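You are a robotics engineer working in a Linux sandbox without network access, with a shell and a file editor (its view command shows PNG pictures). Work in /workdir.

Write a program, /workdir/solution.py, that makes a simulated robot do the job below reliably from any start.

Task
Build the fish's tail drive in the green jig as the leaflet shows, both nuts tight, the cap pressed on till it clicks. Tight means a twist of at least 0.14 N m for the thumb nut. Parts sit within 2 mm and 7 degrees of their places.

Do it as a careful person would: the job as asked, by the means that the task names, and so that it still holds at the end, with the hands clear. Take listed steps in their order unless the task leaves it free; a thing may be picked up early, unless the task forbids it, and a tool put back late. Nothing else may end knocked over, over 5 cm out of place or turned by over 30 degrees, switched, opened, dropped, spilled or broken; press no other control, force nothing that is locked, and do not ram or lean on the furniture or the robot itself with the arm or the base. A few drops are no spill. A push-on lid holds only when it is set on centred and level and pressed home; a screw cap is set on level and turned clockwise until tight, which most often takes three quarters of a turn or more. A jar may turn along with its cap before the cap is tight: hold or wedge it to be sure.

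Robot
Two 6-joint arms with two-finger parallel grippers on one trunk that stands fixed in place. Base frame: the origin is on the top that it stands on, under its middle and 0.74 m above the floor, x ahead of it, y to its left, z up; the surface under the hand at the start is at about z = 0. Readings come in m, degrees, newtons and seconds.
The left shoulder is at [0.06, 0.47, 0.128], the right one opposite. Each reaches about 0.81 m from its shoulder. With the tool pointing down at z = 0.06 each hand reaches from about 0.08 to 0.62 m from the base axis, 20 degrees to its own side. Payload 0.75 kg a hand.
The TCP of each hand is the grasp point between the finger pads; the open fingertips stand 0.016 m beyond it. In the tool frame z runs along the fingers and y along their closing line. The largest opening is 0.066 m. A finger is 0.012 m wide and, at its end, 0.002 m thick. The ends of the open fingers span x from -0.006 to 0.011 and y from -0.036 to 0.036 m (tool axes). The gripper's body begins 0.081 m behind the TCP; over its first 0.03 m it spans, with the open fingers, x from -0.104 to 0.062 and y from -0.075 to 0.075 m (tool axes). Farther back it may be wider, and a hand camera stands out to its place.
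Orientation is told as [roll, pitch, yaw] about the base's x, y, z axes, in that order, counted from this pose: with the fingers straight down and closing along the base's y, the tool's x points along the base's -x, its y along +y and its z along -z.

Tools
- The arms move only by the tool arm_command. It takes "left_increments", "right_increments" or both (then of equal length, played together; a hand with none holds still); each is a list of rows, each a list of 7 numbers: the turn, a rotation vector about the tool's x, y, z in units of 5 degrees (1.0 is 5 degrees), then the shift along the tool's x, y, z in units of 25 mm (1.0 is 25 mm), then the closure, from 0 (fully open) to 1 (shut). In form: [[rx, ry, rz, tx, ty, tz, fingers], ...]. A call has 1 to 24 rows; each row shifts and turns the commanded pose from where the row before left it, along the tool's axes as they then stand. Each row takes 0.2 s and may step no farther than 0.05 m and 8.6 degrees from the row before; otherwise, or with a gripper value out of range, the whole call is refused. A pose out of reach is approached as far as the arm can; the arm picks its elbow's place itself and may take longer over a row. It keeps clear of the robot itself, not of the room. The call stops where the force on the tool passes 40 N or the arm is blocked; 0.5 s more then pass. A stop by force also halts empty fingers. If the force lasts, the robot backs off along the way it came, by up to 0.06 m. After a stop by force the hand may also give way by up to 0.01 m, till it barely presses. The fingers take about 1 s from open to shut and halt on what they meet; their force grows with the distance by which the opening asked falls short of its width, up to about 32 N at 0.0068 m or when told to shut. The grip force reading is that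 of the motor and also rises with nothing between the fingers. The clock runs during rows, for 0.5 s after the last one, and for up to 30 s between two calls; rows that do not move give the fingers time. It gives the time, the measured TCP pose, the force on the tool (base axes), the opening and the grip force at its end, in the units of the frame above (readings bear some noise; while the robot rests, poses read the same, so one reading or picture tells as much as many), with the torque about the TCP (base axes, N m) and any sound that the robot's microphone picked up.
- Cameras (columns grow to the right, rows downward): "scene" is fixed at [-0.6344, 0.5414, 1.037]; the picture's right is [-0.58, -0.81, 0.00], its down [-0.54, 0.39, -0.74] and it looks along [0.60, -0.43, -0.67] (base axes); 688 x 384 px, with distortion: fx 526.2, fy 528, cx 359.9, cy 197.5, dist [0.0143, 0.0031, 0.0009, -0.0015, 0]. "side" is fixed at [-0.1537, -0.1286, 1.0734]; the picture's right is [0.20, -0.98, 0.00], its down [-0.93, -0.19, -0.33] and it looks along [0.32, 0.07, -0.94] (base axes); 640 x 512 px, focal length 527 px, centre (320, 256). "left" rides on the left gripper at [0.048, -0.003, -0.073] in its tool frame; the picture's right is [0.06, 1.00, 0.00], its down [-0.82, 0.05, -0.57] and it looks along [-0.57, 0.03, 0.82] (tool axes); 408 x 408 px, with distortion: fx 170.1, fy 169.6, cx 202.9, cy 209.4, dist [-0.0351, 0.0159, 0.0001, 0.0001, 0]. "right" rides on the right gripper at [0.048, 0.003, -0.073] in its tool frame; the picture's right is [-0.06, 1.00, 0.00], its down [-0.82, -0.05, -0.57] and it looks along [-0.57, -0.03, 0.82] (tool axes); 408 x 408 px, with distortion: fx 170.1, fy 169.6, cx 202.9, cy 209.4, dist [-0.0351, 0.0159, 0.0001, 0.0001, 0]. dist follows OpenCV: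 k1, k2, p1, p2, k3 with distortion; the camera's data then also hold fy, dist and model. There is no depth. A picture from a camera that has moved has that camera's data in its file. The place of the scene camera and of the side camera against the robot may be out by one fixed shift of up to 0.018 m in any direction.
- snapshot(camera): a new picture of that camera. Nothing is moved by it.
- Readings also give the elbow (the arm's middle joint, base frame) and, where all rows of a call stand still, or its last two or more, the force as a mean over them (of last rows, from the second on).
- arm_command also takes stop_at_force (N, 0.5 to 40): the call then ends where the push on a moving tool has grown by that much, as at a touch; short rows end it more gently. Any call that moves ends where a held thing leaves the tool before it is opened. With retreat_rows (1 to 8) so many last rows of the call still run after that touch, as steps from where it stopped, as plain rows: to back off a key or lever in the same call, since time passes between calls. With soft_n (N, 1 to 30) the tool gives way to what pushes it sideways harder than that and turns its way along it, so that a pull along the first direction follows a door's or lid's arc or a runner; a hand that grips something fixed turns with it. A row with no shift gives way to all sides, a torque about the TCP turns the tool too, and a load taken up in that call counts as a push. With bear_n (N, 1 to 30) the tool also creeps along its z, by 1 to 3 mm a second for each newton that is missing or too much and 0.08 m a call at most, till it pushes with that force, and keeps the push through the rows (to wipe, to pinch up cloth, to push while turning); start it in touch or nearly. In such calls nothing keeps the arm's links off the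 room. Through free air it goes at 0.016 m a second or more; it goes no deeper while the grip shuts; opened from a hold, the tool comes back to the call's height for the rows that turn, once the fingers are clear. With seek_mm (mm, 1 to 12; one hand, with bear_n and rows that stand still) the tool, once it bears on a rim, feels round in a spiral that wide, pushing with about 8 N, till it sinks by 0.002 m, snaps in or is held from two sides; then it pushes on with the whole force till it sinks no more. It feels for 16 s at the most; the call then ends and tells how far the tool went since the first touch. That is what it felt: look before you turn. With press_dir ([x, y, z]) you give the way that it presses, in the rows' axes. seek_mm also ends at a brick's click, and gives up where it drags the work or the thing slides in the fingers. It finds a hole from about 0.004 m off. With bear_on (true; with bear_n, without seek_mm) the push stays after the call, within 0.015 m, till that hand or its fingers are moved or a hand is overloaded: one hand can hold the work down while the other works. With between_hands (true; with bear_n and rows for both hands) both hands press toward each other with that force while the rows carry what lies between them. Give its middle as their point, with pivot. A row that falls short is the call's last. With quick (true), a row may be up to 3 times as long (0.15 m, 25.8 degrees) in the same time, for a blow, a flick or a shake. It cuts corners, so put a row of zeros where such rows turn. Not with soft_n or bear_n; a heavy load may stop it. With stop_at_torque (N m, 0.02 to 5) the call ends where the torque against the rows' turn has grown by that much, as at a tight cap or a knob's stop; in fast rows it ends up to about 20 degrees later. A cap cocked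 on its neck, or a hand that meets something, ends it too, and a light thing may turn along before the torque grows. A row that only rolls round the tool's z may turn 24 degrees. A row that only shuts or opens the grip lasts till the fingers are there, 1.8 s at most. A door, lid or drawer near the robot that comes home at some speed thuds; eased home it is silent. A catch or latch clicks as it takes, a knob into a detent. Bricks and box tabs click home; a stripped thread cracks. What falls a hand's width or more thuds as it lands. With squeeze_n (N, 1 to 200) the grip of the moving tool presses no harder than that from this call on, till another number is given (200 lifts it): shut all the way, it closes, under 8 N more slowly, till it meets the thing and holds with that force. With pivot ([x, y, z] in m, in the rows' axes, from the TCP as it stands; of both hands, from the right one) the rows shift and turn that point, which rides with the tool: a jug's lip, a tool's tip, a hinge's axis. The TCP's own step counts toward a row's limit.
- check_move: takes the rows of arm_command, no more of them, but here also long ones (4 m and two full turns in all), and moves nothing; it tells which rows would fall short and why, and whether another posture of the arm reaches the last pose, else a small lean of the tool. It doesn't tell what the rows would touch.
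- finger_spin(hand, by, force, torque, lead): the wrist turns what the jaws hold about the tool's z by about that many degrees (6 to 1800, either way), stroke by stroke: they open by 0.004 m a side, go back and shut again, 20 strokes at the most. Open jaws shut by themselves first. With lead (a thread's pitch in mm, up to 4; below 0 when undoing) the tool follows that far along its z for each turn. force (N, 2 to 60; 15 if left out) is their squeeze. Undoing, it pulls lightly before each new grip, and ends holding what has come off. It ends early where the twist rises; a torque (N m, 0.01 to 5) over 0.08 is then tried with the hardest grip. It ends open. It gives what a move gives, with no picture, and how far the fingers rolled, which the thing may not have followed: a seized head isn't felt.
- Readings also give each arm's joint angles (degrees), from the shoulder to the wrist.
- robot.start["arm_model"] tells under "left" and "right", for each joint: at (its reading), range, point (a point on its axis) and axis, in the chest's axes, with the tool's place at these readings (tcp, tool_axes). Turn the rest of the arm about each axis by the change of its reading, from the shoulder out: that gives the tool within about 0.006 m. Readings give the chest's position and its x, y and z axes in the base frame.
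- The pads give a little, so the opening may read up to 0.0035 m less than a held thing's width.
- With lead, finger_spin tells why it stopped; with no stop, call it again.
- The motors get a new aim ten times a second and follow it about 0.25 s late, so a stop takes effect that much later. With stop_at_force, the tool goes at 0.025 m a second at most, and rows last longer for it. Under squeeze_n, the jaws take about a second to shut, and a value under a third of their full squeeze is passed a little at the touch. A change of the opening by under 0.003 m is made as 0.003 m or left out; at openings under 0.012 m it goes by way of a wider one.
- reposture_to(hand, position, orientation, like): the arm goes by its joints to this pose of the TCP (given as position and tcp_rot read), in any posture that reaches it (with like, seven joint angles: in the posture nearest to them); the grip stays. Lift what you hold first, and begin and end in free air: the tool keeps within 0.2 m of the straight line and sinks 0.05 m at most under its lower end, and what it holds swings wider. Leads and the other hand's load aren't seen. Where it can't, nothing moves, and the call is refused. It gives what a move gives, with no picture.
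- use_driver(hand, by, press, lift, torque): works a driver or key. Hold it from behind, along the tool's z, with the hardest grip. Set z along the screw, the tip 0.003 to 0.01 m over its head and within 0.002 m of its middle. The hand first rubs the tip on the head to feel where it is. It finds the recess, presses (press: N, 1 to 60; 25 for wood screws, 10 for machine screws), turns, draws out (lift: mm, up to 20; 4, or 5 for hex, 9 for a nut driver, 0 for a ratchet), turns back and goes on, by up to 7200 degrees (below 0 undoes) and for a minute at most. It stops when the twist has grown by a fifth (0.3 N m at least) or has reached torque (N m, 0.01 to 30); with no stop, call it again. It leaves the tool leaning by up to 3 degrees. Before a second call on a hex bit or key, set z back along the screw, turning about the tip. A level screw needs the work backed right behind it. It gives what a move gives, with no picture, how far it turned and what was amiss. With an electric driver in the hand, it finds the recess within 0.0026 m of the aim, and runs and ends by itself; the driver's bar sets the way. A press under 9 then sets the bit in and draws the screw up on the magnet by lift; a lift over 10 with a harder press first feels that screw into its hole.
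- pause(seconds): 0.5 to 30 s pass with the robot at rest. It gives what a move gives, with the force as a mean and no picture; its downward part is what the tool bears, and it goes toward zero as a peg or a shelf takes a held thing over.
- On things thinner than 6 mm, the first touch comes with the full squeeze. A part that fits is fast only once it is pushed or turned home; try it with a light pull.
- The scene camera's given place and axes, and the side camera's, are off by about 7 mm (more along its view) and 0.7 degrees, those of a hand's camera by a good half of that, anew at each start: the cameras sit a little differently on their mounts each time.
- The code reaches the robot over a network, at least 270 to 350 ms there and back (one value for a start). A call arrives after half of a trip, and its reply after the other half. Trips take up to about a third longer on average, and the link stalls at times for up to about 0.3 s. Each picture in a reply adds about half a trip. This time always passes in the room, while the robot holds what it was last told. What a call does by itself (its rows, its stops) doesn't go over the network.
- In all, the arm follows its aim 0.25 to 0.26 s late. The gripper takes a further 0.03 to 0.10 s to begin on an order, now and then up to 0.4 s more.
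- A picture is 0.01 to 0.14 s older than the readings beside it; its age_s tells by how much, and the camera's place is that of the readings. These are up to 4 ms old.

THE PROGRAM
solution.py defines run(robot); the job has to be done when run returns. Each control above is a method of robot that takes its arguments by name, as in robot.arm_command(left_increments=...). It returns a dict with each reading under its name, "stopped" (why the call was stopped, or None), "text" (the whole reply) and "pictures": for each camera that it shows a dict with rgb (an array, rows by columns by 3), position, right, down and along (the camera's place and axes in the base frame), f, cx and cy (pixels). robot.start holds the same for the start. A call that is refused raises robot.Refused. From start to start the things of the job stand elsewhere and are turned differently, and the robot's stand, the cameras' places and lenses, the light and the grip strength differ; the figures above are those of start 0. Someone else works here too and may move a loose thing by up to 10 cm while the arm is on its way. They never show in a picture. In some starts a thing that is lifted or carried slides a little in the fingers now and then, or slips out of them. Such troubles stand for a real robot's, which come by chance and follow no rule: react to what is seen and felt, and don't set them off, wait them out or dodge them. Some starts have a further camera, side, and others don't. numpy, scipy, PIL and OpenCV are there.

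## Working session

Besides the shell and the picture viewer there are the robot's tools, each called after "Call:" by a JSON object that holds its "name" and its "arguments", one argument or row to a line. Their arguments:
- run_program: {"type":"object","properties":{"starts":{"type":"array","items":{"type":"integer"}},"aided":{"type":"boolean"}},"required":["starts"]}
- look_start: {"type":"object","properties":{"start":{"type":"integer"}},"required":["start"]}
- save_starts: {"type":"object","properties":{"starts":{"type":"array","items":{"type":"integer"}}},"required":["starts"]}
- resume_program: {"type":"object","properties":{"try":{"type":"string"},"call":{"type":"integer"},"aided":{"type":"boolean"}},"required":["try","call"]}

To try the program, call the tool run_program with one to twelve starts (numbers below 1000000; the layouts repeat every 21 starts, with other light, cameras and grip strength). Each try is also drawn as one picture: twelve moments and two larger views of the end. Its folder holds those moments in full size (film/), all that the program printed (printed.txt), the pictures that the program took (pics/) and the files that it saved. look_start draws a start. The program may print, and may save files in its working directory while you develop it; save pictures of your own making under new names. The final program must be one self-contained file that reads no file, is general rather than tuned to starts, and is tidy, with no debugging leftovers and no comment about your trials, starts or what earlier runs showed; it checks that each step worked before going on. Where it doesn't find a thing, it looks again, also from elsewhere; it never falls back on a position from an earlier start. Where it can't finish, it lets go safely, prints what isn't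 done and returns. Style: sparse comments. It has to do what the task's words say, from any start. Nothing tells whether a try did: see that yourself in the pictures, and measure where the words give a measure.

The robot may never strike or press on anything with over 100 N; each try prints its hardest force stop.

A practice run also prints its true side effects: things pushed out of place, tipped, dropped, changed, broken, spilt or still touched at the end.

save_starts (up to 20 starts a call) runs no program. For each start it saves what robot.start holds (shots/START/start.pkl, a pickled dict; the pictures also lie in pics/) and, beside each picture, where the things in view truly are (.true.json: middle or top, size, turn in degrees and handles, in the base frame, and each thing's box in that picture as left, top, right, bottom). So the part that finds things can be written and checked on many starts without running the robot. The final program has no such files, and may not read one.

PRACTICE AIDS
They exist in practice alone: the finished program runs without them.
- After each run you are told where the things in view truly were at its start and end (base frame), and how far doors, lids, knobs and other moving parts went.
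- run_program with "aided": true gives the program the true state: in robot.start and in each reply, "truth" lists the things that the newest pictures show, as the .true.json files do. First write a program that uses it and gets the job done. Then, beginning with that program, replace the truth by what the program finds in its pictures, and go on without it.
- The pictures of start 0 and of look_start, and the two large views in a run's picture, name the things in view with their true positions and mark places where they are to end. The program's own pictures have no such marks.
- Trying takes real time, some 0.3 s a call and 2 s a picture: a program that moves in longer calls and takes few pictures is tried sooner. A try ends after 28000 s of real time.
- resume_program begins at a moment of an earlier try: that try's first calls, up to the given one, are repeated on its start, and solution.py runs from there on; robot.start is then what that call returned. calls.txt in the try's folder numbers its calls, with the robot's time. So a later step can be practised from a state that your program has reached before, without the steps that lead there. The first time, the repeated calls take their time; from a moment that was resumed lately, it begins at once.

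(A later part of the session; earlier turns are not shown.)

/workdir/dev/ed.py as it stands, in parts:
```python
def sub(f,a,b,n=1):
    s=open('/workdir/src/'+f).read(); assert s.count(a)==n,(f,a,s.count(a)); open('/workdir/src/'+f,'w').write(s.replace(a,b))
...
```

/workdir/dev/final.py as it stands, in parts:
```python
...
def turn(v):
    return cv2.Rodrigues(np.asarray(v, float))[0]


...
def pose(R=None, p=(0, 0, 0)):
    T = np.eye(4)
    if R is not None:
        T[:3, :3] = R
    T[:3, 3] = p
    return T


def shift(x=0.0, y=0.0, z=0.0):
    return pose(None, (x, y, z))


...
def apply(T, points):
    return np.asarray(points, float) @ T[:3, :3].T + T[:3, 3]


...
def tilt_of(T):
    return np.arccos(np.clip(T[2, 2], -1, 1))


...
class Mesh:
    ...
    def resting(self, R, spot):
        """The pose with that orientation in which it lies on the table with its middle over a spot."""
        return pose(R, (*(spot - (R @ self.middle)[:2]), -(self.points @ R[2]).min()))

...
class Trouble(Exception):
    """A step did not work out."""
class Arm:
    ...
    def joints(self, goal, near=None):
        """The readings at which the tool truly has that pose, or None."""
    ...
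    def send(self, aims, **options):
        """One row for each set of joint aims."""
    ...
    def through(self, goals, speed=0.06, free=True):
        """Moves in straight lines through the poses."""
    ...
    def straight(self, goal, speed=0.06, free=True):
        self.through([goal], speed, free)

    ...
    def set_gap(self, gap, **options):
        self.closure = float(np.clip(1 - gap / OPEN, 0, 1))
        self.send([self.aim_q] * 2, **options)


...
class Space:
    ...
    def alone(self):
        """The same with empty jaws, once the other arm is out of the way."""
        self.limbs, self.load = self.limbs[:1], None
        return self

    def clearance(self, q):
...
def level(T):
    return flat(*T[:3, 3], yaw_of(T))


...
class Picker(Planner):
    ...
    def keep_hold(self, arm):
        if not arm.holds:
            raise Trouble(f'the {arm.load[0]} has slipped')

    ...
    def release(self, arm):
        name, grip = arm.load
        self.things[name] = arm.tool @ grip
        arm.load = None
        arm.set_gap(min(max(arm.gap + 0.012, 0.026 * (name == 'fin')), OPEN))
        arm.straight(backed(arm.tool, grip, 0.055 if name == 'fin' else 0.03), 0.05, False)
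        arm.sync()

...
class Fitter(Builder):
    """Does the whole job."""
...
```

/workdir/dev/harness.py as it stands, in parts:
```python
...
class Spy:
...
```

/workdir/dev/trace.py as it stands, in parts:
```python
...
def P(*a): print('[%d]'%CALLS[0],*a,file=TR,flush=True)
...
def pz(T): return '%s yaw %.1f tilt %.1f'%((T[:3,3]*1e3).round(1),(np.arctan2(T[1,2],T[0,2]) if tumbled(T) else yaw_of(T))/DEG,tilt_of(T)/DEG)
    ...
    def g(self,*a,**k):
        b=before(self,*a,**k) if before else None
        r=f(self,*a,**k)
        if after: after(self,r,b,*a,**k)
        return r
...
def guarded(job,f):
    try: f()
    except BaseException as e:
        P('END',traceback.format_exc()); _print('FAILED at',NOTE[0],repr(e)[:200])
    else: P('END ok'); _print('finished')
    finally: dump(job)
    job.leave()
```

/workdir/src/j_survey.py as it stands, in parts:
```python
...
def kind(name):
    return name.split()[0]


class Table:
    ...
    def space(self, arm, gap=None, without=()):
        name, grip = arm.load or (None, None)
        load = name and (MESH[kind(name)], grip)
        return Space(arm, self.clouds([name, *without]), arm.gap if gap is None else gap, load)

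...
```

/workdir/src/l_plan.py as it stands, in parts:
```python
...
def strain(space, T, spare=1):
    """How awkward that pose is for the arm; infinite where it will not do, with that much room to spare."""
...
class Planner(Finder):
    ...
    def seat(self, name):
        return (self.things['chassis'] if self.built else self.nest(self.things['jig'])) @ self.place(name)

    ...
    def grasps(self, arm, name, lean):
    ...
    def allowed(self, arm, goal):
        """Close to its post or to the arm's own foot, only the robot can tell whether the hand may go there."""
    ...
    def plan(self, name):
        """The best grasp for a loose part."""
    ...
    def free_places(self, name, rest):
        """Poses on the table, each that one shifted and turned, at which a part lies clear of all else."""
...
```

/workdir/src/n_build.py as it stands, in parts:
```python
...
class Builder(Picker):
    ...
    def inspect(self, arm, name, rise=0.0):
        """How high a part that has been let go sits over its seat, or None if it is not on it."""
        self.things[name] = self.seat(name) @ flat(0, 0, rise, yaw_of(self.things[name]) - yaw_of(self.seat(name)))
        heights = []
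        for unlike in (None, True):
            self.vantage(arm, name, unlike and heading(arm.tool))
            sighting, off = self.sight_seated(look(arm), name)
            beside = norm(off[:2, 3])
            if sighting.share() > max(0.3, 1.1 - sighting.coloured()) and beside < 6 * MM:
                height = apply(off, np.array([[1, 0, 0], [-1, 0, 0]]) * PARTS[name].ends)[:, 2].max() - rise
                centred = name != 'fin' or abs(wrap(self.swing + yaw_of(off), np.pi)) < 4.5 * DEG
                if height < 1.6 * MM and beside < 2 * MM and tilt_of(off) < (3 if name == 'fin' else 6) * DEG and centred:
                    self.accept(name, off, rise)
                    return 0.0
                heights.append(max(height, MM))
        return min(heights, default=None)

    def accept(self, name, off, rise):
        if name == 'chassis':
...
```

```bash
cd /workdir; export OMP_NUM_THREADS=1 OPENBLAS_NUM_THREADS=1; cat > /tmp/e.py <<'EOF'
exec(open('/workdir/dev/ed.py').read())
sub('n_build.py','''                heights.append(max(height, MM))
''','''                heights.append(max(height, MM))
                if tilt_of(off) > 5 * DEG:
                    self.things[name] = self.seat(name) @ off
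''')
EOF
python /tmp/e.py; cat src/e_search.py src/j_survey.py src/k_find.py
cat > dev/topple.py <<'EOF'
exec(open('/workdir/dev/trace.py').read())
def topple(job,todo,angle=80):
    ins=job.insert
    def insert(arm):
        name,grip=arm.load
        if name not in todo: return ins(arm)
        todo.remove(name)
        here=arm.tool; mid=apply(here@grip,MESH[kind(name)].middle); sp=job.space(arm); opts=[]
        for z in (0.045,0.06,0.08):
          for s in (1,-1):
            up=shift(z=z-mid[2])@here; m=apply(inv(here),mid)
            path=[up@shift(*m)@pose(turn([0,s*angle*DEG*k/8,0]))@shift(*-m) for k in range(9)]
            q=arm.q; c=1
            for T in path:
                q=arm.joints(T,q)
                if q is None: c=-1; break
                low=min(apply(T,np.array([(x,y,zz) for b in HAND for x in b[0::3] for y in b[1::3] for zz in b[2::3]])*MM)[:,2])
                c=min(c,sp.clearance(q),low)
            opts.append((-min(c,.01)+z/100,c,path))
        _,c,path=min(opts,key=lambda o:o[0])
        P('TOPPLE',name,'clear',c)
        if c<.003: return ins(arm)
        arm.through(path,.1); arm.set_gap(arm.gap+.02); arm.send([arm.aim_q]*4); arm.through(path[::-1],.1); arm.set_gap(0); arm.send([arm.aim_q]*3)
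        job.keep_hold(arm)
    job.insert=insert
EOF
cat > solution.py <<'EOF'
exec(open('/workdir/dev/topple.py').read())
def run(robot):
    job=Fitter(Spy(robot)); topple(job,['nut 1','cap','sector','crown','arm'])
    guarded(job,job.build)
EOF
```

```text
# ---------------------------------------------------------------- search by colour

# Limits of warmth, greenness and lightness against the table; each rises over its first and falls over its last pair.
PAINTS = {
    'green': ((-0.3, -0.2, 0.25, 0.4), (0.08, 0.2, 8, 9), (-9, -8, 8, 9)),
    'grey': ((0.04, 0.1, 0.26, 0.36), (-0.14, -0.1, 0.02, 0.05), (-2.4, -2.0, -0.15, 0.0)),
    'white': ((0.1, 0.2, 0.4, 0.5), (-0.08, -0.05, 0.06, 0.09), (-0.9, -0.45, 8, 9)),
    'steel': ((0.02, 0.08, 0.35, 0.5), (-0.14, -0.1, 0.04, 0.08), (-1.6, -1.2, 8, 9)),
    'red': ((0.2, 0.45, 8, 9), (-9, -8, -0.22, -0.1), (-9, -8, 8, 9)),
    'blue': ((-9, -8, -0.35, -0.12), (-9, -8, 0.03, 0.08), (-9, -8, 8, 9)),
    'brass': ((0.25, 0.55, 8, 9), (0.06, 0.14, 8, 9), (-9, -8, 8, 9)),
    'wood': ((0.3, 0.5, 1.0, 1.25), (-0.07, -0.02, 0.09, 0.14), (-9, -8, 8, 9)),
    'table': ((-0.16, -0.08, 0.07, 0.12), (-0.08, -0.04, 0.04, 0.08), (-1.1, -0.7, 8, 9)),
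    'orange': ((0.65, 0.95, 8, 9), (-0.3, -0.22, 8, 9), (-9, -8, 8, 9)),
}
GLOSSY = ('steel', 'brass', 'orange')


def tones(rgb):
    r, g, b = np.moveaxis(np.log(np.maximum(rgb, 0) + 8), -1, 0)
    return np.stack([r - b, g - (r + b) / 2, g], -1)


def table_tone(views):
    """The commonest pale tone on the working area."""
    samples = []
    for view in views:
        v, u = np.mgrid[4:view.h:4, 4:view.w:4].reshape(2, -1)
        rays = view.rays(u, v)
        spot = view.pose[:3, 3] - rays * view.pose[2, 3] / np.minimum(rays[:, 2:], -1e-3)
        tone = tones(smooth(view.rgb, 1.5)[v, u])
        samples.append(tone[(np.abs(spot[:, 0] - 0.18) < 0.18) & (np.abs(spot[:, 1]) < 0.42)
                            & (tone[:, 2] > 4.1) & (tone[:, 0] < 0.12) & (np.abs(tone[:, 1] - 0.03) < 0.08)])
    samples = np.concatenate(samples)
    middle = np.median(samples, 0)
    for _ in range(3):
        middle = np.median(samples[np.abs(samples[:, 0] - middle[0]) < 0.04], 0)
    return middle


def paint_map(view, paint):
    if paint not in view.maps:
        tone = tones(smooth(view.rgb, 0.6)) - view.table
        found = np.prod([np.interp(tone[..., i], limits, (0, 1, 1, 0)) for i, limits in enumerate(PAINTS[paint])], 0)
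        if paint in GLOSSY:
            found = np.maximum(found, (view.rgb[..., 0] > 238) & (tone[..., 2] > 0.2))
        view.maps[paint] = found.astype(np.float32)
    return view.maps[paint]


class Plan:
    """A view turned to look straight down, so that a level at the given height is true to scale."""

    def __init__(self, view, centre, height, reach, step):
        self.step, self.height, self.size = step, height, int(2 * reach / step) + 1
        self.corner = np.array([centre[0] - reach, centre[1] + reach])
        eye = view.pose[:3, 3]
        self.camera = inv(pose(np.diag([1.0, -1.0, -1.0]), eye))
        self.f = (eye[2] - height) / step
        self.cx, self.cy = (eye[0] - self.corner[0]) / step, (self.corner[1] - eye[1]) / step
        v, u = np.mgrid[:self.size, :self.size]
        local = apply(inv(view.pose), self.place(u, v))
        self.lookup = np.where(local[..., 2:] > 0.01, view.project(local), -9).clip(-9, 9999).astype(np.float32)
        self.view, self.maps = view, {}
        self.valid = self.warp(view.free)

    def place(self, u, v):
        return np.stack([self.corner[0] + u * self.step, self.corner[1] - v * self.step, 0 * u + self.height], -1)

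    def warp(self, image):
        return cv2.remap(image, self.lookup, None, cv2.INTER_LINEAR)

    def paint(self, paint):
        if paint not in self.maps:
            self.maps[paint] = self.warp(paint_map(self.view, paint) * self.view.free)
        return self.maps[paint]

    def score(self, mesh, T, reach):
        """Best likeness of the mesh's coloured outline when slid by up to reach, and the pose there."""
        local = apply(self.camera @ T, mesh.points)
        uv = local[:, :2] / np.maximum(local[:, 2:], 0.02) * self.f + [self.cx, self.cy]
        n = int(reach / self.step) + 1
        (x0, y0), (x1, y1) = np.maximum(uv.min(0) - 4, n).astype(int), np.minimum(uv.max(0) + 5, self.size - n).astype(int)
        if min(x1 - x0, y1 - y0) < 4:
            return -1.0, T
        index, _ = raster(self, apply(self.camera @ T, mesh.faces), (x0, y0, x1 - x0, y1 - y0), 1)
        cut = np.s_[y0 - n:y1 + n, x0 - n:x1 + n]
        total = weights = 0
        for paint in np.unique(mesh.paints):
            inside = np.r_[False, mesh.paints == paint][index].astype(np.float32)
            if paint not in PAINTS or inside.sum() < 3:
                continue
            around = cv2.dilate(inside, np.ones((7, 7), np.uint8)) - inside
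            (a, seen_a), (b, seen_b) = ([cv2.matchTemplate(image[cut], mask, cv2.TM_CCORR) / (mask.sum() + 1e-3)
                                         for image in (self.paint(paint), self.valid)] for mask in (inside, around))
            weight = inside.sum() ** 0.25
            total = total + weight * (a / np.maximum(seen_a, 0.7) - b / np.maximum(seen_b, 0.3))
            weights += weight
        if not weights:
            return -1.0, T
        _, best, _, (u, v) = cv2.minMaxLoc(total / weights)
        return best, shift((u - n) * self.step, (n - v) * self.step) @ T


def search(view, mesh, guess, reach, sweep):
    """Slides the mesh within reach and turns it within the sweep; gives (score, pose) of its best few places."""
    points, middle, eye = apply(guess, mesh.points), apply(guess, mesh.middle), view.pose[:3, 3]
    size = 2 * np.linalg.norm(points[:, :2] - middle[:2], axis=1).max()
    step = max(size / 65, 0.6 * norm(eye - middle) / view.f)
    height = np.median(points[:, 2]) if size < 0.06 else points[:, 2].min() + 0.005
    shadow = eye + (points - eye) * (eye[2] - height) / np.maximum(eye[2] - points[:, 2:], 0.03)
    span = min(np.linalg.norm(shadow[:, :2] - middle[:2], axis=1).max() * 1.3, 0.35)
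    plan = Plan(view, middle[:2], height, span + 2 * reach + 8 * step, step)
    count = int(np.ceil(sweep / (12 * DEG)))
    turns = (np.arange(count) - (count - 1) / 2) * sweep / count if count else [0.0]
    found = []
    for score, T in best_first(plan.score(mesh, mesh.turned(guess, a), reach) for a in turns):
        if len(found) < 2 and all(abs(yaw_of(T @ inv(other))) > 40 * DEG for _, other in found):
            for angle in (6 * DEG, 3 * DEG, 1.5 * DEG) if count else (0.0,):
                score, T = best_first(plan.score(mesh, mesh.turned(T, a), 4 * step) for a in {0.0, angle, -angle})[0]
            found.append((score, T))
    return best_first(found)


def painted(view, meshes):
    """The view reduced to the meshes' paints; fits to it converge from far off."""
    plain = copy.copy(view)
    plain.rgb = np.zeros_like(view.rgb)
    for i, paint in enumerate(sorted({p for mesh in meshes for p in mesh.paints.tolist()} & set(PAINTS))):
        plain.rgb[..., i % 3] += 100 * paint_map(view, paint) * view.free
    return plain


# ---------------------------------------------------------------- survey

# Places and headings, for the left arm, from which its half of the table is looked at.
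STATIONS = [(0.22, 0.39, -90), (0.31, 0.30, -20), (0.22, 0.24, -90), (0.09, 0.22, -175), (0.20, 0.10, -110),
            (0.28, 0.12, 20)]
HIGH = 0.24


def kind(name):
    return name.split()[0]


class Table:
    """Knows where things are, and moves the arms among them."""

    def __init__(self, robot):
        self.rig = Rig(robot)
        self.arms = self.rig.arms
        self.things = {'post': np.eye(4), **{f'foot {arm.hand}': shift(*arm.chain.base[:2]) for arm in self.arms}}
        self.views, self.calibration, self.area, self.upset = [], None, None, set()

    def side(self, arm):
        return np.sign(arm.chain.base[1])

    def clouds(self, without):
        return [apply(T, MESH[kind(name)].cloud) for name, T in self.things.items() if name not in without]

    def space(self, arm, gap=None, without=()):
        name, grip = arm.load or (None, None)
        load = name and (MESH[kind(name)], grip)
        return Space(arm, self.clouds([name, *without]), arm.gap if gap is None else gap, load)

    def park(self, arm):
        home = pointing_down(arm.chain.base + [0.2, 0, 0.13], 0)
        if norm(arm.tool[:3, 3] - home[:3, 3]) > 0.03:
            self.space(arm).go(home, 0.2)

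    def use(self, arm):
        self.park(self.rig.other(arm))
        return arm

    def tour(self, arm):
        """Looks over the arm's half of the table, each time from other places."""
        stations, views = np.array(STATIONS), []
        for x, y, yaw in stations + (np.roll(stations, -1, 0) - stations) * (0.4 * arm.tours % 1):
            goal = pointing_down((x, self.side(arm) * y, HIGH), self.side(arm) * yaw * DEG)
            q, space = arm.joints(goal), self.space(arm)
            if q is not None and space.clearance(q) > 0.015:
                space.go(goal, 0.2)
                views.append(look(arm))
        arm.tours += 1
        self.views += views
        return views

    def find_jig(self, view):
        mesh, best = MESH['jig'], None
        for spots, area in blobs(view, 'green', 0.01):
            if 0.005 < area < 0.025 and norm(spots.mean(0)) < 0.36:
                long = np.linalg.eigh(np.cov(spots.T))[1][:, 1]
                guess = flat(*spots.mean(0), 0, np.arctan2(long[1], long[0]))
                sighting = self.sight_jig(view, search(view, mesh, guess, 0.03, 60 * DEG)[0][1], doubt(15, 15, 3, 3))
                if sighting and (not best or sighting.share() > best.share()):
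                    best = sighting
        return best

    def sight_jig(self, view, T, sigma):
        body = Body(MESH['jig'], T)
        if visible(view, body) < 0.45:
            return None
        sighting = Sighting(view, [body], tool=sigma, coarse=coarse_scales(view, body), scales=(3, 2, 1))
        return sighting if sighting.share() > 0.5 else None

    def calibrate_by(self, view):
        """Adds a view of the empty jig to the calibration."""
        known = self.calibration
        sigma = known and known.tool_doubt(view.arm, view.q)
        if known and norm(sigma[3:]) < 1.5 * DEG:
            sighting = self.sight_jig(register(view), known.jig, 3 * sigma)
        else:
            sighting = self.find_jig(register(view))
        if sighting:
            jig = sighting.bodies[0].pose
            self.calibration = known = known or Calibration(self.arms, jig)
            known.add(sighting, jig @ flat(0, 0, 0, np.pi * (abs(wrap(yaw_of(jig) - yaw_of(known.jig))) > np.pi / 2)))
            known.solve()
            self.things['jig'] = known.jig
        return sighting

    def survey(self):
        for arm in self.arms:
            arm.sync()
            out = arm.tool[:2, 3] - arm.chain.base[:2]
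            place = arm.chain.base[:2] + out * min(1, 0.45 / norm(out))
            self.space(arm).go(pointing_down((*place, HIGH), heading(arm.tool)))
        for arm in self.arms[::-1]:
            views = self.tour(self.use(arm))
            calibrate_camera(arm, views[:4])
            arm.table = table_tone([register(view) for view in views])
            for view in views[::-1]:
                self.calibrate_by(view)
        if not self.calibration:
            raise Trouble('the jig is nowhere to be seen')

    def circle_jig(self, arm):
        """Close looks at the jig with the wrist turned many ways."""
        jig = self.things['jig'][:3, 3]
        toward = np.arctan2(*(jig - arm.chain.base)[1::-1])
        for angle, z in ((-140, 0.15), (-70, 0.11), (0, 0.14), (70, 0.11), (140, 0.15)):
            yaw = toward + angle * DEG
            goal = pointing_down(jig + spin(yaw) @ [0.01, 0, z], yaw)
            q, space = arm.joints(goal), self.space(arm)
            if q is not None and space.clearance(q) > 0.025:
                space.go(goal)
                self.views.append(look(arm))
                self.calibrate_by(self.views[-1])


# ---------------------------------------------------------------- finding things

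CELL = 0.008
GRID = np.stack(np.meshgrid(np.arange(-0.45, 0.75, CELL), np.arange(-0.7, 0.7, CELL)), -1)
# Paint, height and area (mm) of its patch, the turn that leaves the part alike, and the least score; big ones first.
SIGNS = dict(chassis=('grey', 6, 8000, 360, 0.47), bridge=('grey', 16, 4000, 360, 0.42),
             arm=('white', 7, 1600, 180, 0.55), middle=('blue', 5, 800, 0, 0.42), crown=('white', 5, 620, 0, 0.58),
             sector=('red', 8, 520, 360, 0.45), motor=('red', 9, 90, 360, 0.28), cap=('blue', 8, 210, 0, 0.5),
             nut=('brass', 10, 400, 0, 0.24), fin=('orange', 8, 14000, 180, 0.45), stand=('wood', 12, 6500, 180, 0.4))
# How else a part may come to lie: by how many degrees it has tipped, and toward which of its sides.
TUMBLES = dict(crown=[(127, 0), (180, 0)], middle=[(134, 0), (180, 0)], nut=[(90, 0), (180, 0)],
               cap=[(90, 0), (180, 0)], sector=[(94, 75), (94, -75), (116, 0), (125, 180)], arm=[(90, 90)],
               fin=[(92, 90)])
SUPPORTS = dict(bridge='rest', fin='stand')
LOOSE = ['fin', 'chassis', 'bridge', 'arm', 'middle', 'crown', 'sector', 'motor', 'cap', 'nut 1', 'nut 2']


def printed_paper(view):
    light = tones(view.rgb)[..., 2]
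    ink = smooth(np.abs(light - smooth(light, 2)) * view.free, 6)
    return paint_map(view, 'white') * np.minimum(ink / 0.025, 1)


def level_share(views, image_of, z):
    """For each cell of a level, the mean of what the views show there."""
    points = np.dstack([GRID, np.full(GRID.shape[:2], z)])
    found, seen = 0, 0.25
    for view in views:
        local = apply(inv(view.pose), points)
        lookup = np.where(local[..., 2:] > 0.03, view.project(local), -9).clip(-9, 9999).astype(np.float32)
        weight = np.minimum(1, 0.4 / np.linalg.norm(local, axis=2)) ** 3
        found += weight * cv2.remap(smooth(image_of(view), 1.5) * view.free, lookup, None, cv2.INTER_LINEAR)
        seen += weight * cv2.remap(view.free, lookup, None, cv2.INTER_LINEAR)
    return found / seen


def best_stand(layers):
    """Score and pose at which points, given as (map, points) for some levels, gather the most."""
    best = (-9.0, None)
    for yaw in np.arange(0, np.pi, 3 * DEG):
        total = 0
        for image, points in layers:
            cells = np.round(points @ spin(yaw)[:2, :2].T / CELL).astype(int)
            n = np.abs(cells).max()
            kernel = np.zeros((2 * n + 1, 2 * n + 1), np.float32)
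            np.add.at(kernel, (cells[:, 1] + n, cells[:, 0] + n), 1 / len(points))
            total = total + cv2.filter2D(image.astype(np.float32), -1, kernel, borderType=cv2.BORDER_CONSTANT)
        _, score, _, (u, v) = cv2.minMaxLoc(total)
        best = best_first([best, (score, flat(*GRID[v, u], 0, yaw))])[0]
    return best


def find_leaflet(views):
    def rows(y):
        return np.array([(x, k * y) for x in np.linspace(-0.2, 0.2, 21) for k in (-1, 1)])

    def bare(view):
        return paint_map(view, 'table')

    layers = [((level_share(views, printed_paper, z) - 2 * level_share(views, bare, z)) / 5, rows(0.096 - 0.362 * z))
              for z in (0.01, 0.05, 0.1, 0.16, 0.22)]
    return best_stand(layers + [(level_share(views, bare, 0), rows(0.106))])


def find_fin(views):
    layers = [(level_share(views, lambda view: paint_map(view, 'orange'), z + 0.012) / 6,
               np.c_[np.linspace(-1, 1, 15) * (0.027 + 0.42 * z), np.zeros(15)]) for z in np.arange(0.04, 0.15, 0.02)]
    score, T = best_stand(layers)
    return score, shift(z=0.012) @ T


def masked(view, bodies):
    """The view without the places where these bodies, each a (mesh, pose), show."""
    quads = np.concatenate([apply(inv(view.pose) @ T, mesh.faces) for mesh, T in bodies])
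    clear = (raster(view, quads, (0, 0, view.w, view.h), 1)[0] == 0).astype(np.float32)
    view = copy.copy(view)
    view.free = view.free * cv2.erode(clear, np.ones((3, 3), np.uint8))
    return view


def postures(name, spot, upset):
    """Poses of a part over a spot: upright and, if it may have been upset, each other way that it can lie."""
    ways = [(0, 0)] * (name != 'fin') + TUMBLES.get(name, []) * upset
    return [MESH[name].resting(turn([0, tilt * DEG, 0]) @ spin(-side * DEG), spot) for tilt, side in ways]


def sweep_of(name, T):
    """The turn on the table after which a part looks the same again."""
    return SIGNS[name][3] * DEG if abs(T[2, 2]) > 0.95 else 2 * np.pi


def candidates(views, name, upset):
    """Places on the table where that part seems to lie, as (score, pose), the likeliest first."""
    paint, height, usual, _, least = SIGNS[name]
    mesh, seeds, found = MESH[name], [], []
    size = norm(mesh.high[:2] - mesh.low[:2])
    for view in views:
        for spots, area in blobs(view, paint, height * MM):
            spot = spots.mean(0)
            if 0.25 < area / (usual * MM * MM) < 3.5 and -0.2 < spot[0] < 0.65 and abs(spot[1]) < 0.7:
                seeds.append((norm(np.r_[spot, 0] - view.pose[:3, 3]), spot, view))
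    for _, spot, view in sorted(seeds, key=cost_of):
        if sum(score > least and norm(apply(T, mesh.middle)[:2] - spot) < 0.015 + size / 3 for score, T in found) < 3:
            guesses = [shift(z=0.012 * (name == 'bridge')) @ T for T in postures(name, spot, upset)]
            score, T = best_first(search(view, mesh, T, 0.008 + size / 3, sweep_of(name, T))[0] for T in guesses)[0]
            if score > 0.9 * least:
                found.append(confirm(views, name, T))
    return best_first(place for place in found if place[0] > least)


def confirm(views, name, T):
    """Mean score and pose of a part in the views that show that place best."""
    mesh, sweep = MESH[name], min(sweep_of(name, T), 24 * DEG)
    weights = [max(visible(view, Body(mesh, T)) - 0.4, 0) * (0.3 / norm(view.pose[:3, 3] - T[:3, 3])) ** 3
               for view in views]
    votes = [(weights[k], *search(views[k], mesh, T, 0.012, sweep)[0])
             for k in np.argsort(weights)[::-1][:4] if weights[k] > 0.05]
    if not votes:
        return 0.0, T
    score = sum(weight * score for weight, score, _ in votes) / (sum(vote[0] for vote in votes) + 0.05)
    return score, max(votes, key=lambda vote: vote[0] * vote[1] ** 3)[2]


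class Finder(Table):
    """Finds the leaflet and the parts."""

    def cleared(self, views, name):
        """The views without the other things that are known."""
        bodies = [(MESH[kind(other)], T) for other, T in self.things.items() if other not in (name, SUPPORTS.get(name))]
        return [masked(register(view), bodies) for view in views]

    def find(self, name, views):
        views = self.cleared(views, name)
        if name == 'leaflet':
            found = [place for place in [find_leaflet(views)] if place[0] > 0.6]
        elif name == 'fin':
            score, T = find_fin(views)
            standing = [(confirm(views, name, T)[0] + 0.22, T)] if score > 0.25 else []
            found = best_first(standing + candidates(views, name, True))
        else:
            found = candidates(views, kind(name), False) or name in self.upset and candidates(views, kind(name), True) or []
        twins = [T for other, T in self.things.items() if other != name and kind(other) == kind(name)]
        for _, T in found:
            if all(norm(T[:2, 3] - twin[:2, 3]) > 0.018 for twin in twins):
                self.things[name] = T
                if SUPPORTS.get(name) not in self.things:
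                    self.note(name, T)
                return True
        return False

    def support(self, name):
        """What a loose part stands on, unless that is the table."""
        T = self.things.get(name)
        return SUPPORTS.get(name) if T is not None and T[2, 3] > 0.006 and not tumbled(T) else None

    def note(self, name, T):
        self.things[name] = T
        if self.support(name):
            self.things[SUPPORTS[name]] = flat(*T[:2, 3], 0, yaw_of(T))

    def take_stock(self):
        self.survey()
        for name in ('leaflet', 'fin'):
            self.find(name, self.views)
        if 'leaflet' not in self.things:
            raise Trouble('the leaflet is nowhere to be seen')
        for arm in self.arms:
            self.circle_jig(self.use(arm))
        self.things.pop('stand', None)
        for name in LOOSE:
            self.find(name, self.views)
        if 'stand' not in self.things:
            self.find('stand', self.views)
            self.upset.add('fin')
        # Only between the things that stand on it is the table known to be.
        self.area = Delaunay([T[:2, 3] for T in self.things.values()])
```

Call:
{"name": "run_program", "arguments": {
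  "starts": [280],
  "aided": true
}}

```text
start 280: the program ran to its end; ended at 1633 s after 770 calls; force stops 0; side effects: none; picture: runs/070_start280/film.png
truly, at the start (base frame, m): drive chassis middle [0.067, 0.201, 0.024], turned 91.0 degrees; drive motor middle [0.162, 0.193, 0.008], turned -61.0 degrees; crown gear middle [0.076, 0.066, 0.008], turned -150.0 degrees; middle gear middle [0.168, 0.317, 0.008], turned 74.0 degrees; sector gear middle [0.148, 0.112, 0.017], turned -108.0 degrees; gear bridge middle [0.026, -0.281, 0.015], turned -92.0 degrees; fin arm middle [0.009, -0.116, 0.011], turned -93.0 degrees; tail fin middle [0.359, -0.245, 0.095], turned 32.0 degrees; thumb nut middle [0.202, -0.334, 0.008], turned -97.0 degrees; thumb nut middle [0.268, -0.046, 0.008], turned 72.0 degrees; shaft cap middle [0.301, -0.382, 0.007], turned -116.0 degrees; fin stand middle [0.359, -0.245, 0.012], turned -58.0 degrees; leaflet middle [0.468, 0.1, 0.133], turned -78.0 degrees; bridge rest middle [0.026, -0.284, 0.006], turned -92.0 degrees
truly, at the end (base frame, m): drive chassis middle [0.165, -0.05, 0.034], turned -90.0 degrees; drive motor middle [0.166, -0.009, 0.022], turned -91.0 degrees; crown gear middle [0.165, -0.038, 0.022], turned 139.0 degrees; middle gear middle [0.165, -0.058, 0.03], turned 45.0 degrees; sector gear middle [0.165, -0.083, 0.046], turned -90.0 degrees; gear bridge middle [0.165, -0.05, 0.042], turned -90.0 degrees; fin arm middle [0.165, -0.084, 0.058], turned -90.0 degrees; tail fin middle [0.165, -0.084, 0.137], turned -90.0 degrees; thumb nut middle [0.164, -0.121, 0.053], turned -70.0 degrees; thumb nut middle [0.165, 0.021, 0.053], turned 85.0 degrees; shaft cap middle [0.165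, -0.085, 0.062], turned -49.0 degrees; fin stand middle [0.358, -0.245, 0.012], turned -57.0 degrees; bridge rest middle [0.026, -0.284, 0.006], turned -92.0 degrees
the left arm stopped: stopped in row 6 (left hand): the held thing left the tool; the commanded pose is now the measured one; trying again
the chassis fell beside its seat; trying again
out of the right arm's reach; trying again
the arm has slipped; trying again
the arm fell beside its seat; trying again
finished
```

```bash
cd /workdir; grep -n "TOPPLE\|PRINT\|====\|HUNT\|EXAMINE\|!!\|plan" runs/070_start280/trace.txt | cut -c1-200; grep -A30 "TOPPLE arm" runs/070_start280/trace.txt | cut -c1-200
```

```text
3:[51] ==== install chassis t=146 cpu 41 mem 321
4:[53] plan chassis cost 0.4 left yaw 0 lean 0 width 52
6:[63] plan chassis cost 2.2 left yaw 180 lean 16 width 52
11:[78]    !!  stopped in row 6 (left hand): the held thing left the tool; the commanded pose is now the measured one
12:[78] PRINT the left arm stopped: stopped in row 6 (left hand): the held thing left the tool; the commanded pose is now the measured one; trying again
13:[82] ==== install chassis t=226 cpu 47 mem 351
14:[82]  HUNT chassis
15:[86]  HUNTED chassis [ 63.3 206.2   0. ] yaw -88.5 tilt 0.0 TRUTH [ 69. 204.] yaw 92 tilt 0 z [ 0. 47.]
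16:[86] PRINT the chassis fell beside its seat; trying again
17:[86] ==== install chassis t=235 cpu 48 mem 351
18:[88]  EXAMINE chassis
19:[90] plan chassis cost 0.5 left yaw 0 lean 8 width 52
21:[96] plan chassis cost 2.3 left yaw 180 lean 8 width 52
41:[134] ==== install crown t=347 cpu 70 mem 365
42:[136] plan crown cost 0.6 left yaw 0 lean 0 width 10
46:[149] TOPPLE crown clear 0.0
58:[167] ==== install motor t=417 cpu 77 mem 365
59:[169] plan motor cost 0.4 left yaw 0 lean 0 width 20
75:[202] ==== install middle t=490 cpu 85 mem 365
76:[204] plan middle cost 0.7 left yaw -60 lean 0 width 10
90:[231] ==== install sector t=550 cpu 98 mem 380
91:[235] plan sector cost 0.7 left yaw 15 lean 8 width 13
96:[250] TOPPLE sector clear -1
101:[257]    !!  stopped in row 3 (left hand): it sank and bears again, or is held from two sides; the commanded pose is now the measured one
114:[269] ==== install bridge t=638 cpu 112 mem 383
115:[269] plan bridge cost 0.3 right yaw 180 lean 0 width 24
136:[303] ==== install nut 1 t=727 cpu 133 mem 383
137:[303] plan nut 1 cost 0.5 right yaw 60 lean 0 width 21
141:[315] TOPPLE nut 1 clear 0.007628160422480625
142:[315] PRINT out of the right arm's reach; trying again
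143:[317] ==== install nut 1 t=758 cpu 135 mem 383
156:[334] ==== tighten nut 1 t=795 cpu 139 mem 383
169:[457] ==== install nut 2 t=1007 cpu 143 mem 383
170:[459] plan nut 2 cost 0.3 right yaw 45 lean 0 width 21
186:[489] ==== tighten nut 2 t=1072 cpu 148 mem 383
227:[627] ==== install arm t=1304 cpu 153 mem 383
229:[630] plan arm cost 1.0 right yaw 0 lean 0 width 16
233:[643] TOPPLE arm clear 0.013108038128399195
234:[649] PRINT the arm has slipped; trying again
235:[652] ==== install arm t=1354 cpu 156 mem 383
236:[652]  HUNT arm
237:[656]  HUNTED arm [  61.  -105.9    0. ] yaw 16.5 tilt 0.0 TRUTH [  65. -107.] yaw 16 tilt 0 z [ 0. 22.]
238:[656] PRINT the arm fell beside its seat; trying again
239:[656] ==== install arm t=1365 cpu 156 mem 383
240:[657]  EXAMINE arm
242:[662] plan arm cost 0.6 right yaw 0 lean 0 width 16
256:[690] ==== install cap t=1435 cpu 164 mem 407
257:[690] plan cap cost 0.3 right yaw 0 lean 0 width 14
261:[704] TOPPLE cap clear -0.030566850747480494
274:[723] ==== press  t=1508 cpu 170 mem 407
276:[732]    !! snap 
280:[738] ==== install fin t=1540 cpu 175 mem 407
281:[738] plan fin cost 0.6 right yaw 0 lean 0 width 3
[643] TOPPLE arm clear 0.013108038128399195
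[649] PRINT the arm has slipped; trying again
[652] ==== install arm t=1354 cpu 156 mem 383
[652]  HUNT arm
[656]  HUNTED arm [  61.  -105.9    0. ] yaw 16.5 tilt 0.0 TRUTH [  65. -107.] yaw 16 tilt 0 z [ 0. 22.]
[656] PRINT the arm fell beside its seat; trying again
[656] ==== install arm t=1365 cpu 156 mem 383
[657]  EXAMINE arm
[661]  loose arm pic 95 share 0.93 moved [-0.7 -2.6 -0.4  0.   0.  -0.2] [  61.  -108.6   -0.4] yaw 16.3 tilt 0.0 TRUTH [  65. -107.] yaw 16 tilt 0 z [ 0. 22.]
[662] plan arm cost 0.6 right yaw 0 lean 0 width 16
[667]  loose arm pic 96 share 0.92 moved [ 0.2  1.8  0.   0.   0.  -0.2] [  60.7 -106.9   -0.4] yaw 16.1 tilt 0.0 TRUTH [  65. -107.] yaw 16 tilt 0 z [ 0. 22.]
[671]  loose arm pic 97 share 0.88 moved [ 0.2  0.   0.   0.   0.  -0. ] [  60.8 -106.8   -0.3] yaw 16.0 tilt 0.0 TRUTH [  65. -107.] yaw 16 tilt 0 z [ 0. 22.]
[675]  held arm pic 98 share 0.78 change [-0.5 -0.1 -0.5 -0.2 -0.9  0.1 -0.4] gap 15.0 TRUTH [  65. -108.] yaw 16 tilt 0 z [23. 45.]
[679]   OFFER [0. 0.]
[680]  works arm pic 99 shares [0.75 0.76 0.71 0.77] tool [-0.9 -0.   0.6 -0.1  0.4 -0. ] first [-0.  -0.1  0.1 -0.2  0.4 -0.1 -0.6] off [ 0.4 -0.4 23.  -0.2  1.  -0. ]
[681]    offset [ 0.6 10.2] xy [0.6 0.1] F [ 0.7  2.5 -1.3]
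[682]    offset [0.6 3.5] xy [-0.2  0.6] F [ 0.3  1.  -1.6]
[684]  works arm pic 100 shares [0.73 0.76 0.74 0.81] tool [-0.6 -0.   0.7 -0.2  0.3  0. ] first [-0.  -0.   0.   0.   0.  -0.  -0.6] off [-0.2  0.8 -0.  -0.1  0.  -1.1]
[684]    offset [ 0.9 -0. ] xy [-0.2  0.8] F [-0.1 -1.6 -0.6]
[684]   LET GO swing -0.1
[690]  seated arm pic 101 shares [0.9  0.77 0.85 0.93] tool [-1.2 -0.1  0.3 -0.   0.5  0. ] col 0.99 off [-0.1  0.  -0.7 -0.2  0.3 -0.3] TRUTH [165. -84.] yaw -1 tilt 0 z [47. 69.]
[690]  CHECK arm 0.0 TRUTH [165. -84.] yaw -1 tilt 0 z [47. 69.]
[690] STATE arm call 690 t=1435
[690] ==== install cap t=1435 cpu 164 mem 407
[690] plan cap cost 0.3 right yaw 0 lean 0 width 14
[696]  loose cap pic 102 share 0.50 moved [-0.9  0.3  0.4  0.   0.  -0.1] [ 295.7 -379.     0.4] yaw -0.1 tilt 0.0 TRUTH [ 301. -382.] yaw -116 tilt 0 z [ 0. 13.]
[700]  loose cap pic 103 share 0.38 moved [ 0.4 -0.   0.7  0.   0.  -0.8] [ 296.1 -379.1    1.1] yaw -0.9 tilt 0.0 TRUTH [ 301. -382.] yaw -116 tilt 0 z [ 0. 13.]
[704]  held cap pic 104 share 0.69 change [-0.2 -0.1 -0.2 -0.1  0.   1.   0.9] gap 12.9 TRUTH [ 301. -382.] yaw -116 tilt 0 z [24. 37.]
[704] TOPPLE cap clear -0.030566850747480494
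[709]   OFFER [0. 0.]
[710]  works cap pic 105 shares [0.62 0.65 0.8  0.92] tool [-0.1 -0.7  1.  -0.7  0.  -0. ] first [ 0.  -0.1  0.  -0.   0.   0.8  0.6] off [ -0.6   0.9  14.9   0.3   1.4 166.1]
```

```bash
cd /workdir; cat > dev/topple.py <<'EOF'
exec(open('/workdir/dev/trace.py').read())
def topple(job,todo):
    ins=job.insert; plan=job.plan; rng=np.random.default_rng(int(job.rig.robot.start['left_position'][0]*1e5))
    def myplan(name):
        if name not in todo or name not in job.things: return plan(name)
        job.seating=lambda *a,**k:(0,0)
        try: o=[g for arm in job.arms for l in (32*DEG,-32*DEG) for g in job.grasps(arm,name,l) if job.allowed(g.arm,job.things[name]@g.hold)]
        finally: del job.seating
        if not o: todo.remove(name); P('NO LEANED GRASP',name); return plan(name)
        return min(o,key=cost_of)
    def insert(arm):
        name,grip=arm.load
        if name not in todo: return ins(arm)
        todo.remove(name)
        swung=np.arctan2(grip[0,2],-grip[2,2]); sp=job.space(arm,arm.gap+.012).alone()
        rest=MESH[kind(name)].resting(DOWN@turn([0,-np.sign(swung)*LEAN,0])@grip[:3,:3],np.zeros(2))
        o=[]
        for T in job.free_places(name,rest):
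            T=shift(z=.006)@T
            c=strain(sp,T@inv(grip),.5)
            if c<2.5 and job.allowed(arm,T@inv(grip)): o.append(T)
            if len(o)>5: break
        if not o: P('NO PLACE',name); return ins(arm)
        T=o[rng.integers(len(o))]; P('TOPPLE',name,pz(T))
        job.space(arm).go(shift(z=.025)@T@inv(grip)); arm.straight(T@inv(grip),.03,False)
        job.release(arm); job.things[name]=level(T); job.things[name][2,3]=0; job.loosed=arm
        raise Trouble('toppled')
    job.insert=insert; job.plan=myplan
EOF
cat > solution.py <<'EOF'
exec(open('/workdir/dev/topple.py').read())
def run(robot):
    job=Fitter(Spy(robot)); topple(job,['nut 1','cap','sector','crown','middle'])
    guarded(job,job.build)
EOF
```

```text
(no output)
```

Call:
{"name": "run_program", "arguments": {
  "starts": [281],
  "aided": true
}}

```text
start 281: the program ran to its end; ended at 2387 s after 1265 calls; force stops 0; side effects: none; picture: runs/071_start281/film.png
truly, at the start (base frame, m): drive chassis middle [0.214, -0.387, 0.024], turned -107.0 degrees; drive motor middle [0.295, -0.153, 0.008], turned -59.0 degrees; crown gear middle [0.064, -0.237, 0.008], turned 69.0 degrees; middle gear middle [0.252, -0.217, 0.008], turned 158.0 degrees; sector gear middle [0.119, -0.336, 0.017], turned 146.0 degrees; gear bridge middle [0.263, 0.184, 0.015], turned 60.0 degrees; fin arm middle [0.03, -0.135, 0.011], turned 54.0 degrees; tail fin middle [-0.03, 0.267, 0.095], turned 167.0 degrees; thumb nut middle [0.074, 0.086, 0.008], turned -179.0 degrees; thumb nut middle [-0.046, 0.14, 0.008], turned 26.0 degrees; shaft cap middle [0.023, 0.122, 0.007], turned -164.0 degrees; bridge rest middle [0.264, 0.186, 0.006], turned 60.0 degrees
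truly, at the end (base frame, m): drive chassis middle [0.135, -0.05, 0.034], turned 90.0 degrees; drive motor middle [0.135, -0.091, 0.022], turned 90.0 degrees; crown gear middle [0.135, -0.063, 0.022], turned 43.0 degrees; middle gear middle [0.135, -0.043, 0.03], turned -18.0 degrees; sector gear middle [0.136, -0.018, 0.046], turned 94.0 degrees; gear bridge middle [0.136, -0.05, 0.042], turned 89.0 degrees; fin arm middle [0.135, -0.016, 0.058], turned -88.0 degrees; tail fin middle [0.135, -0.016, 0.137], turned -88.0 degrees; thumb nut middle [0.136, 0.021, 0.053], turned -175.0 degrees; thumb nut middle [0.135, -0.121, 0.053], turned 138.0 degrees; shaft cap middle [0.135, -0.016, 0.062], turned -107.0 degrees; bridge rest middle [0.264, 0.186, 0.006], turned 60.0 degrees; fin stand middle [-0.036, 0.295, 0.012], turned 77.0 degrees
toppled; trying again
the crown fell beside its seat; trying again
toppled; trying again
the middle fell beside its seat; trying again
toppled; trying again
the sector fell beside its seat; trying again
the sector has to be taken anew; trying again
toppled; trying again
the cap fell beside its seat; trying again
the cap has to be taken anew; trying again
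the fin sat askew; trying again
finished
```

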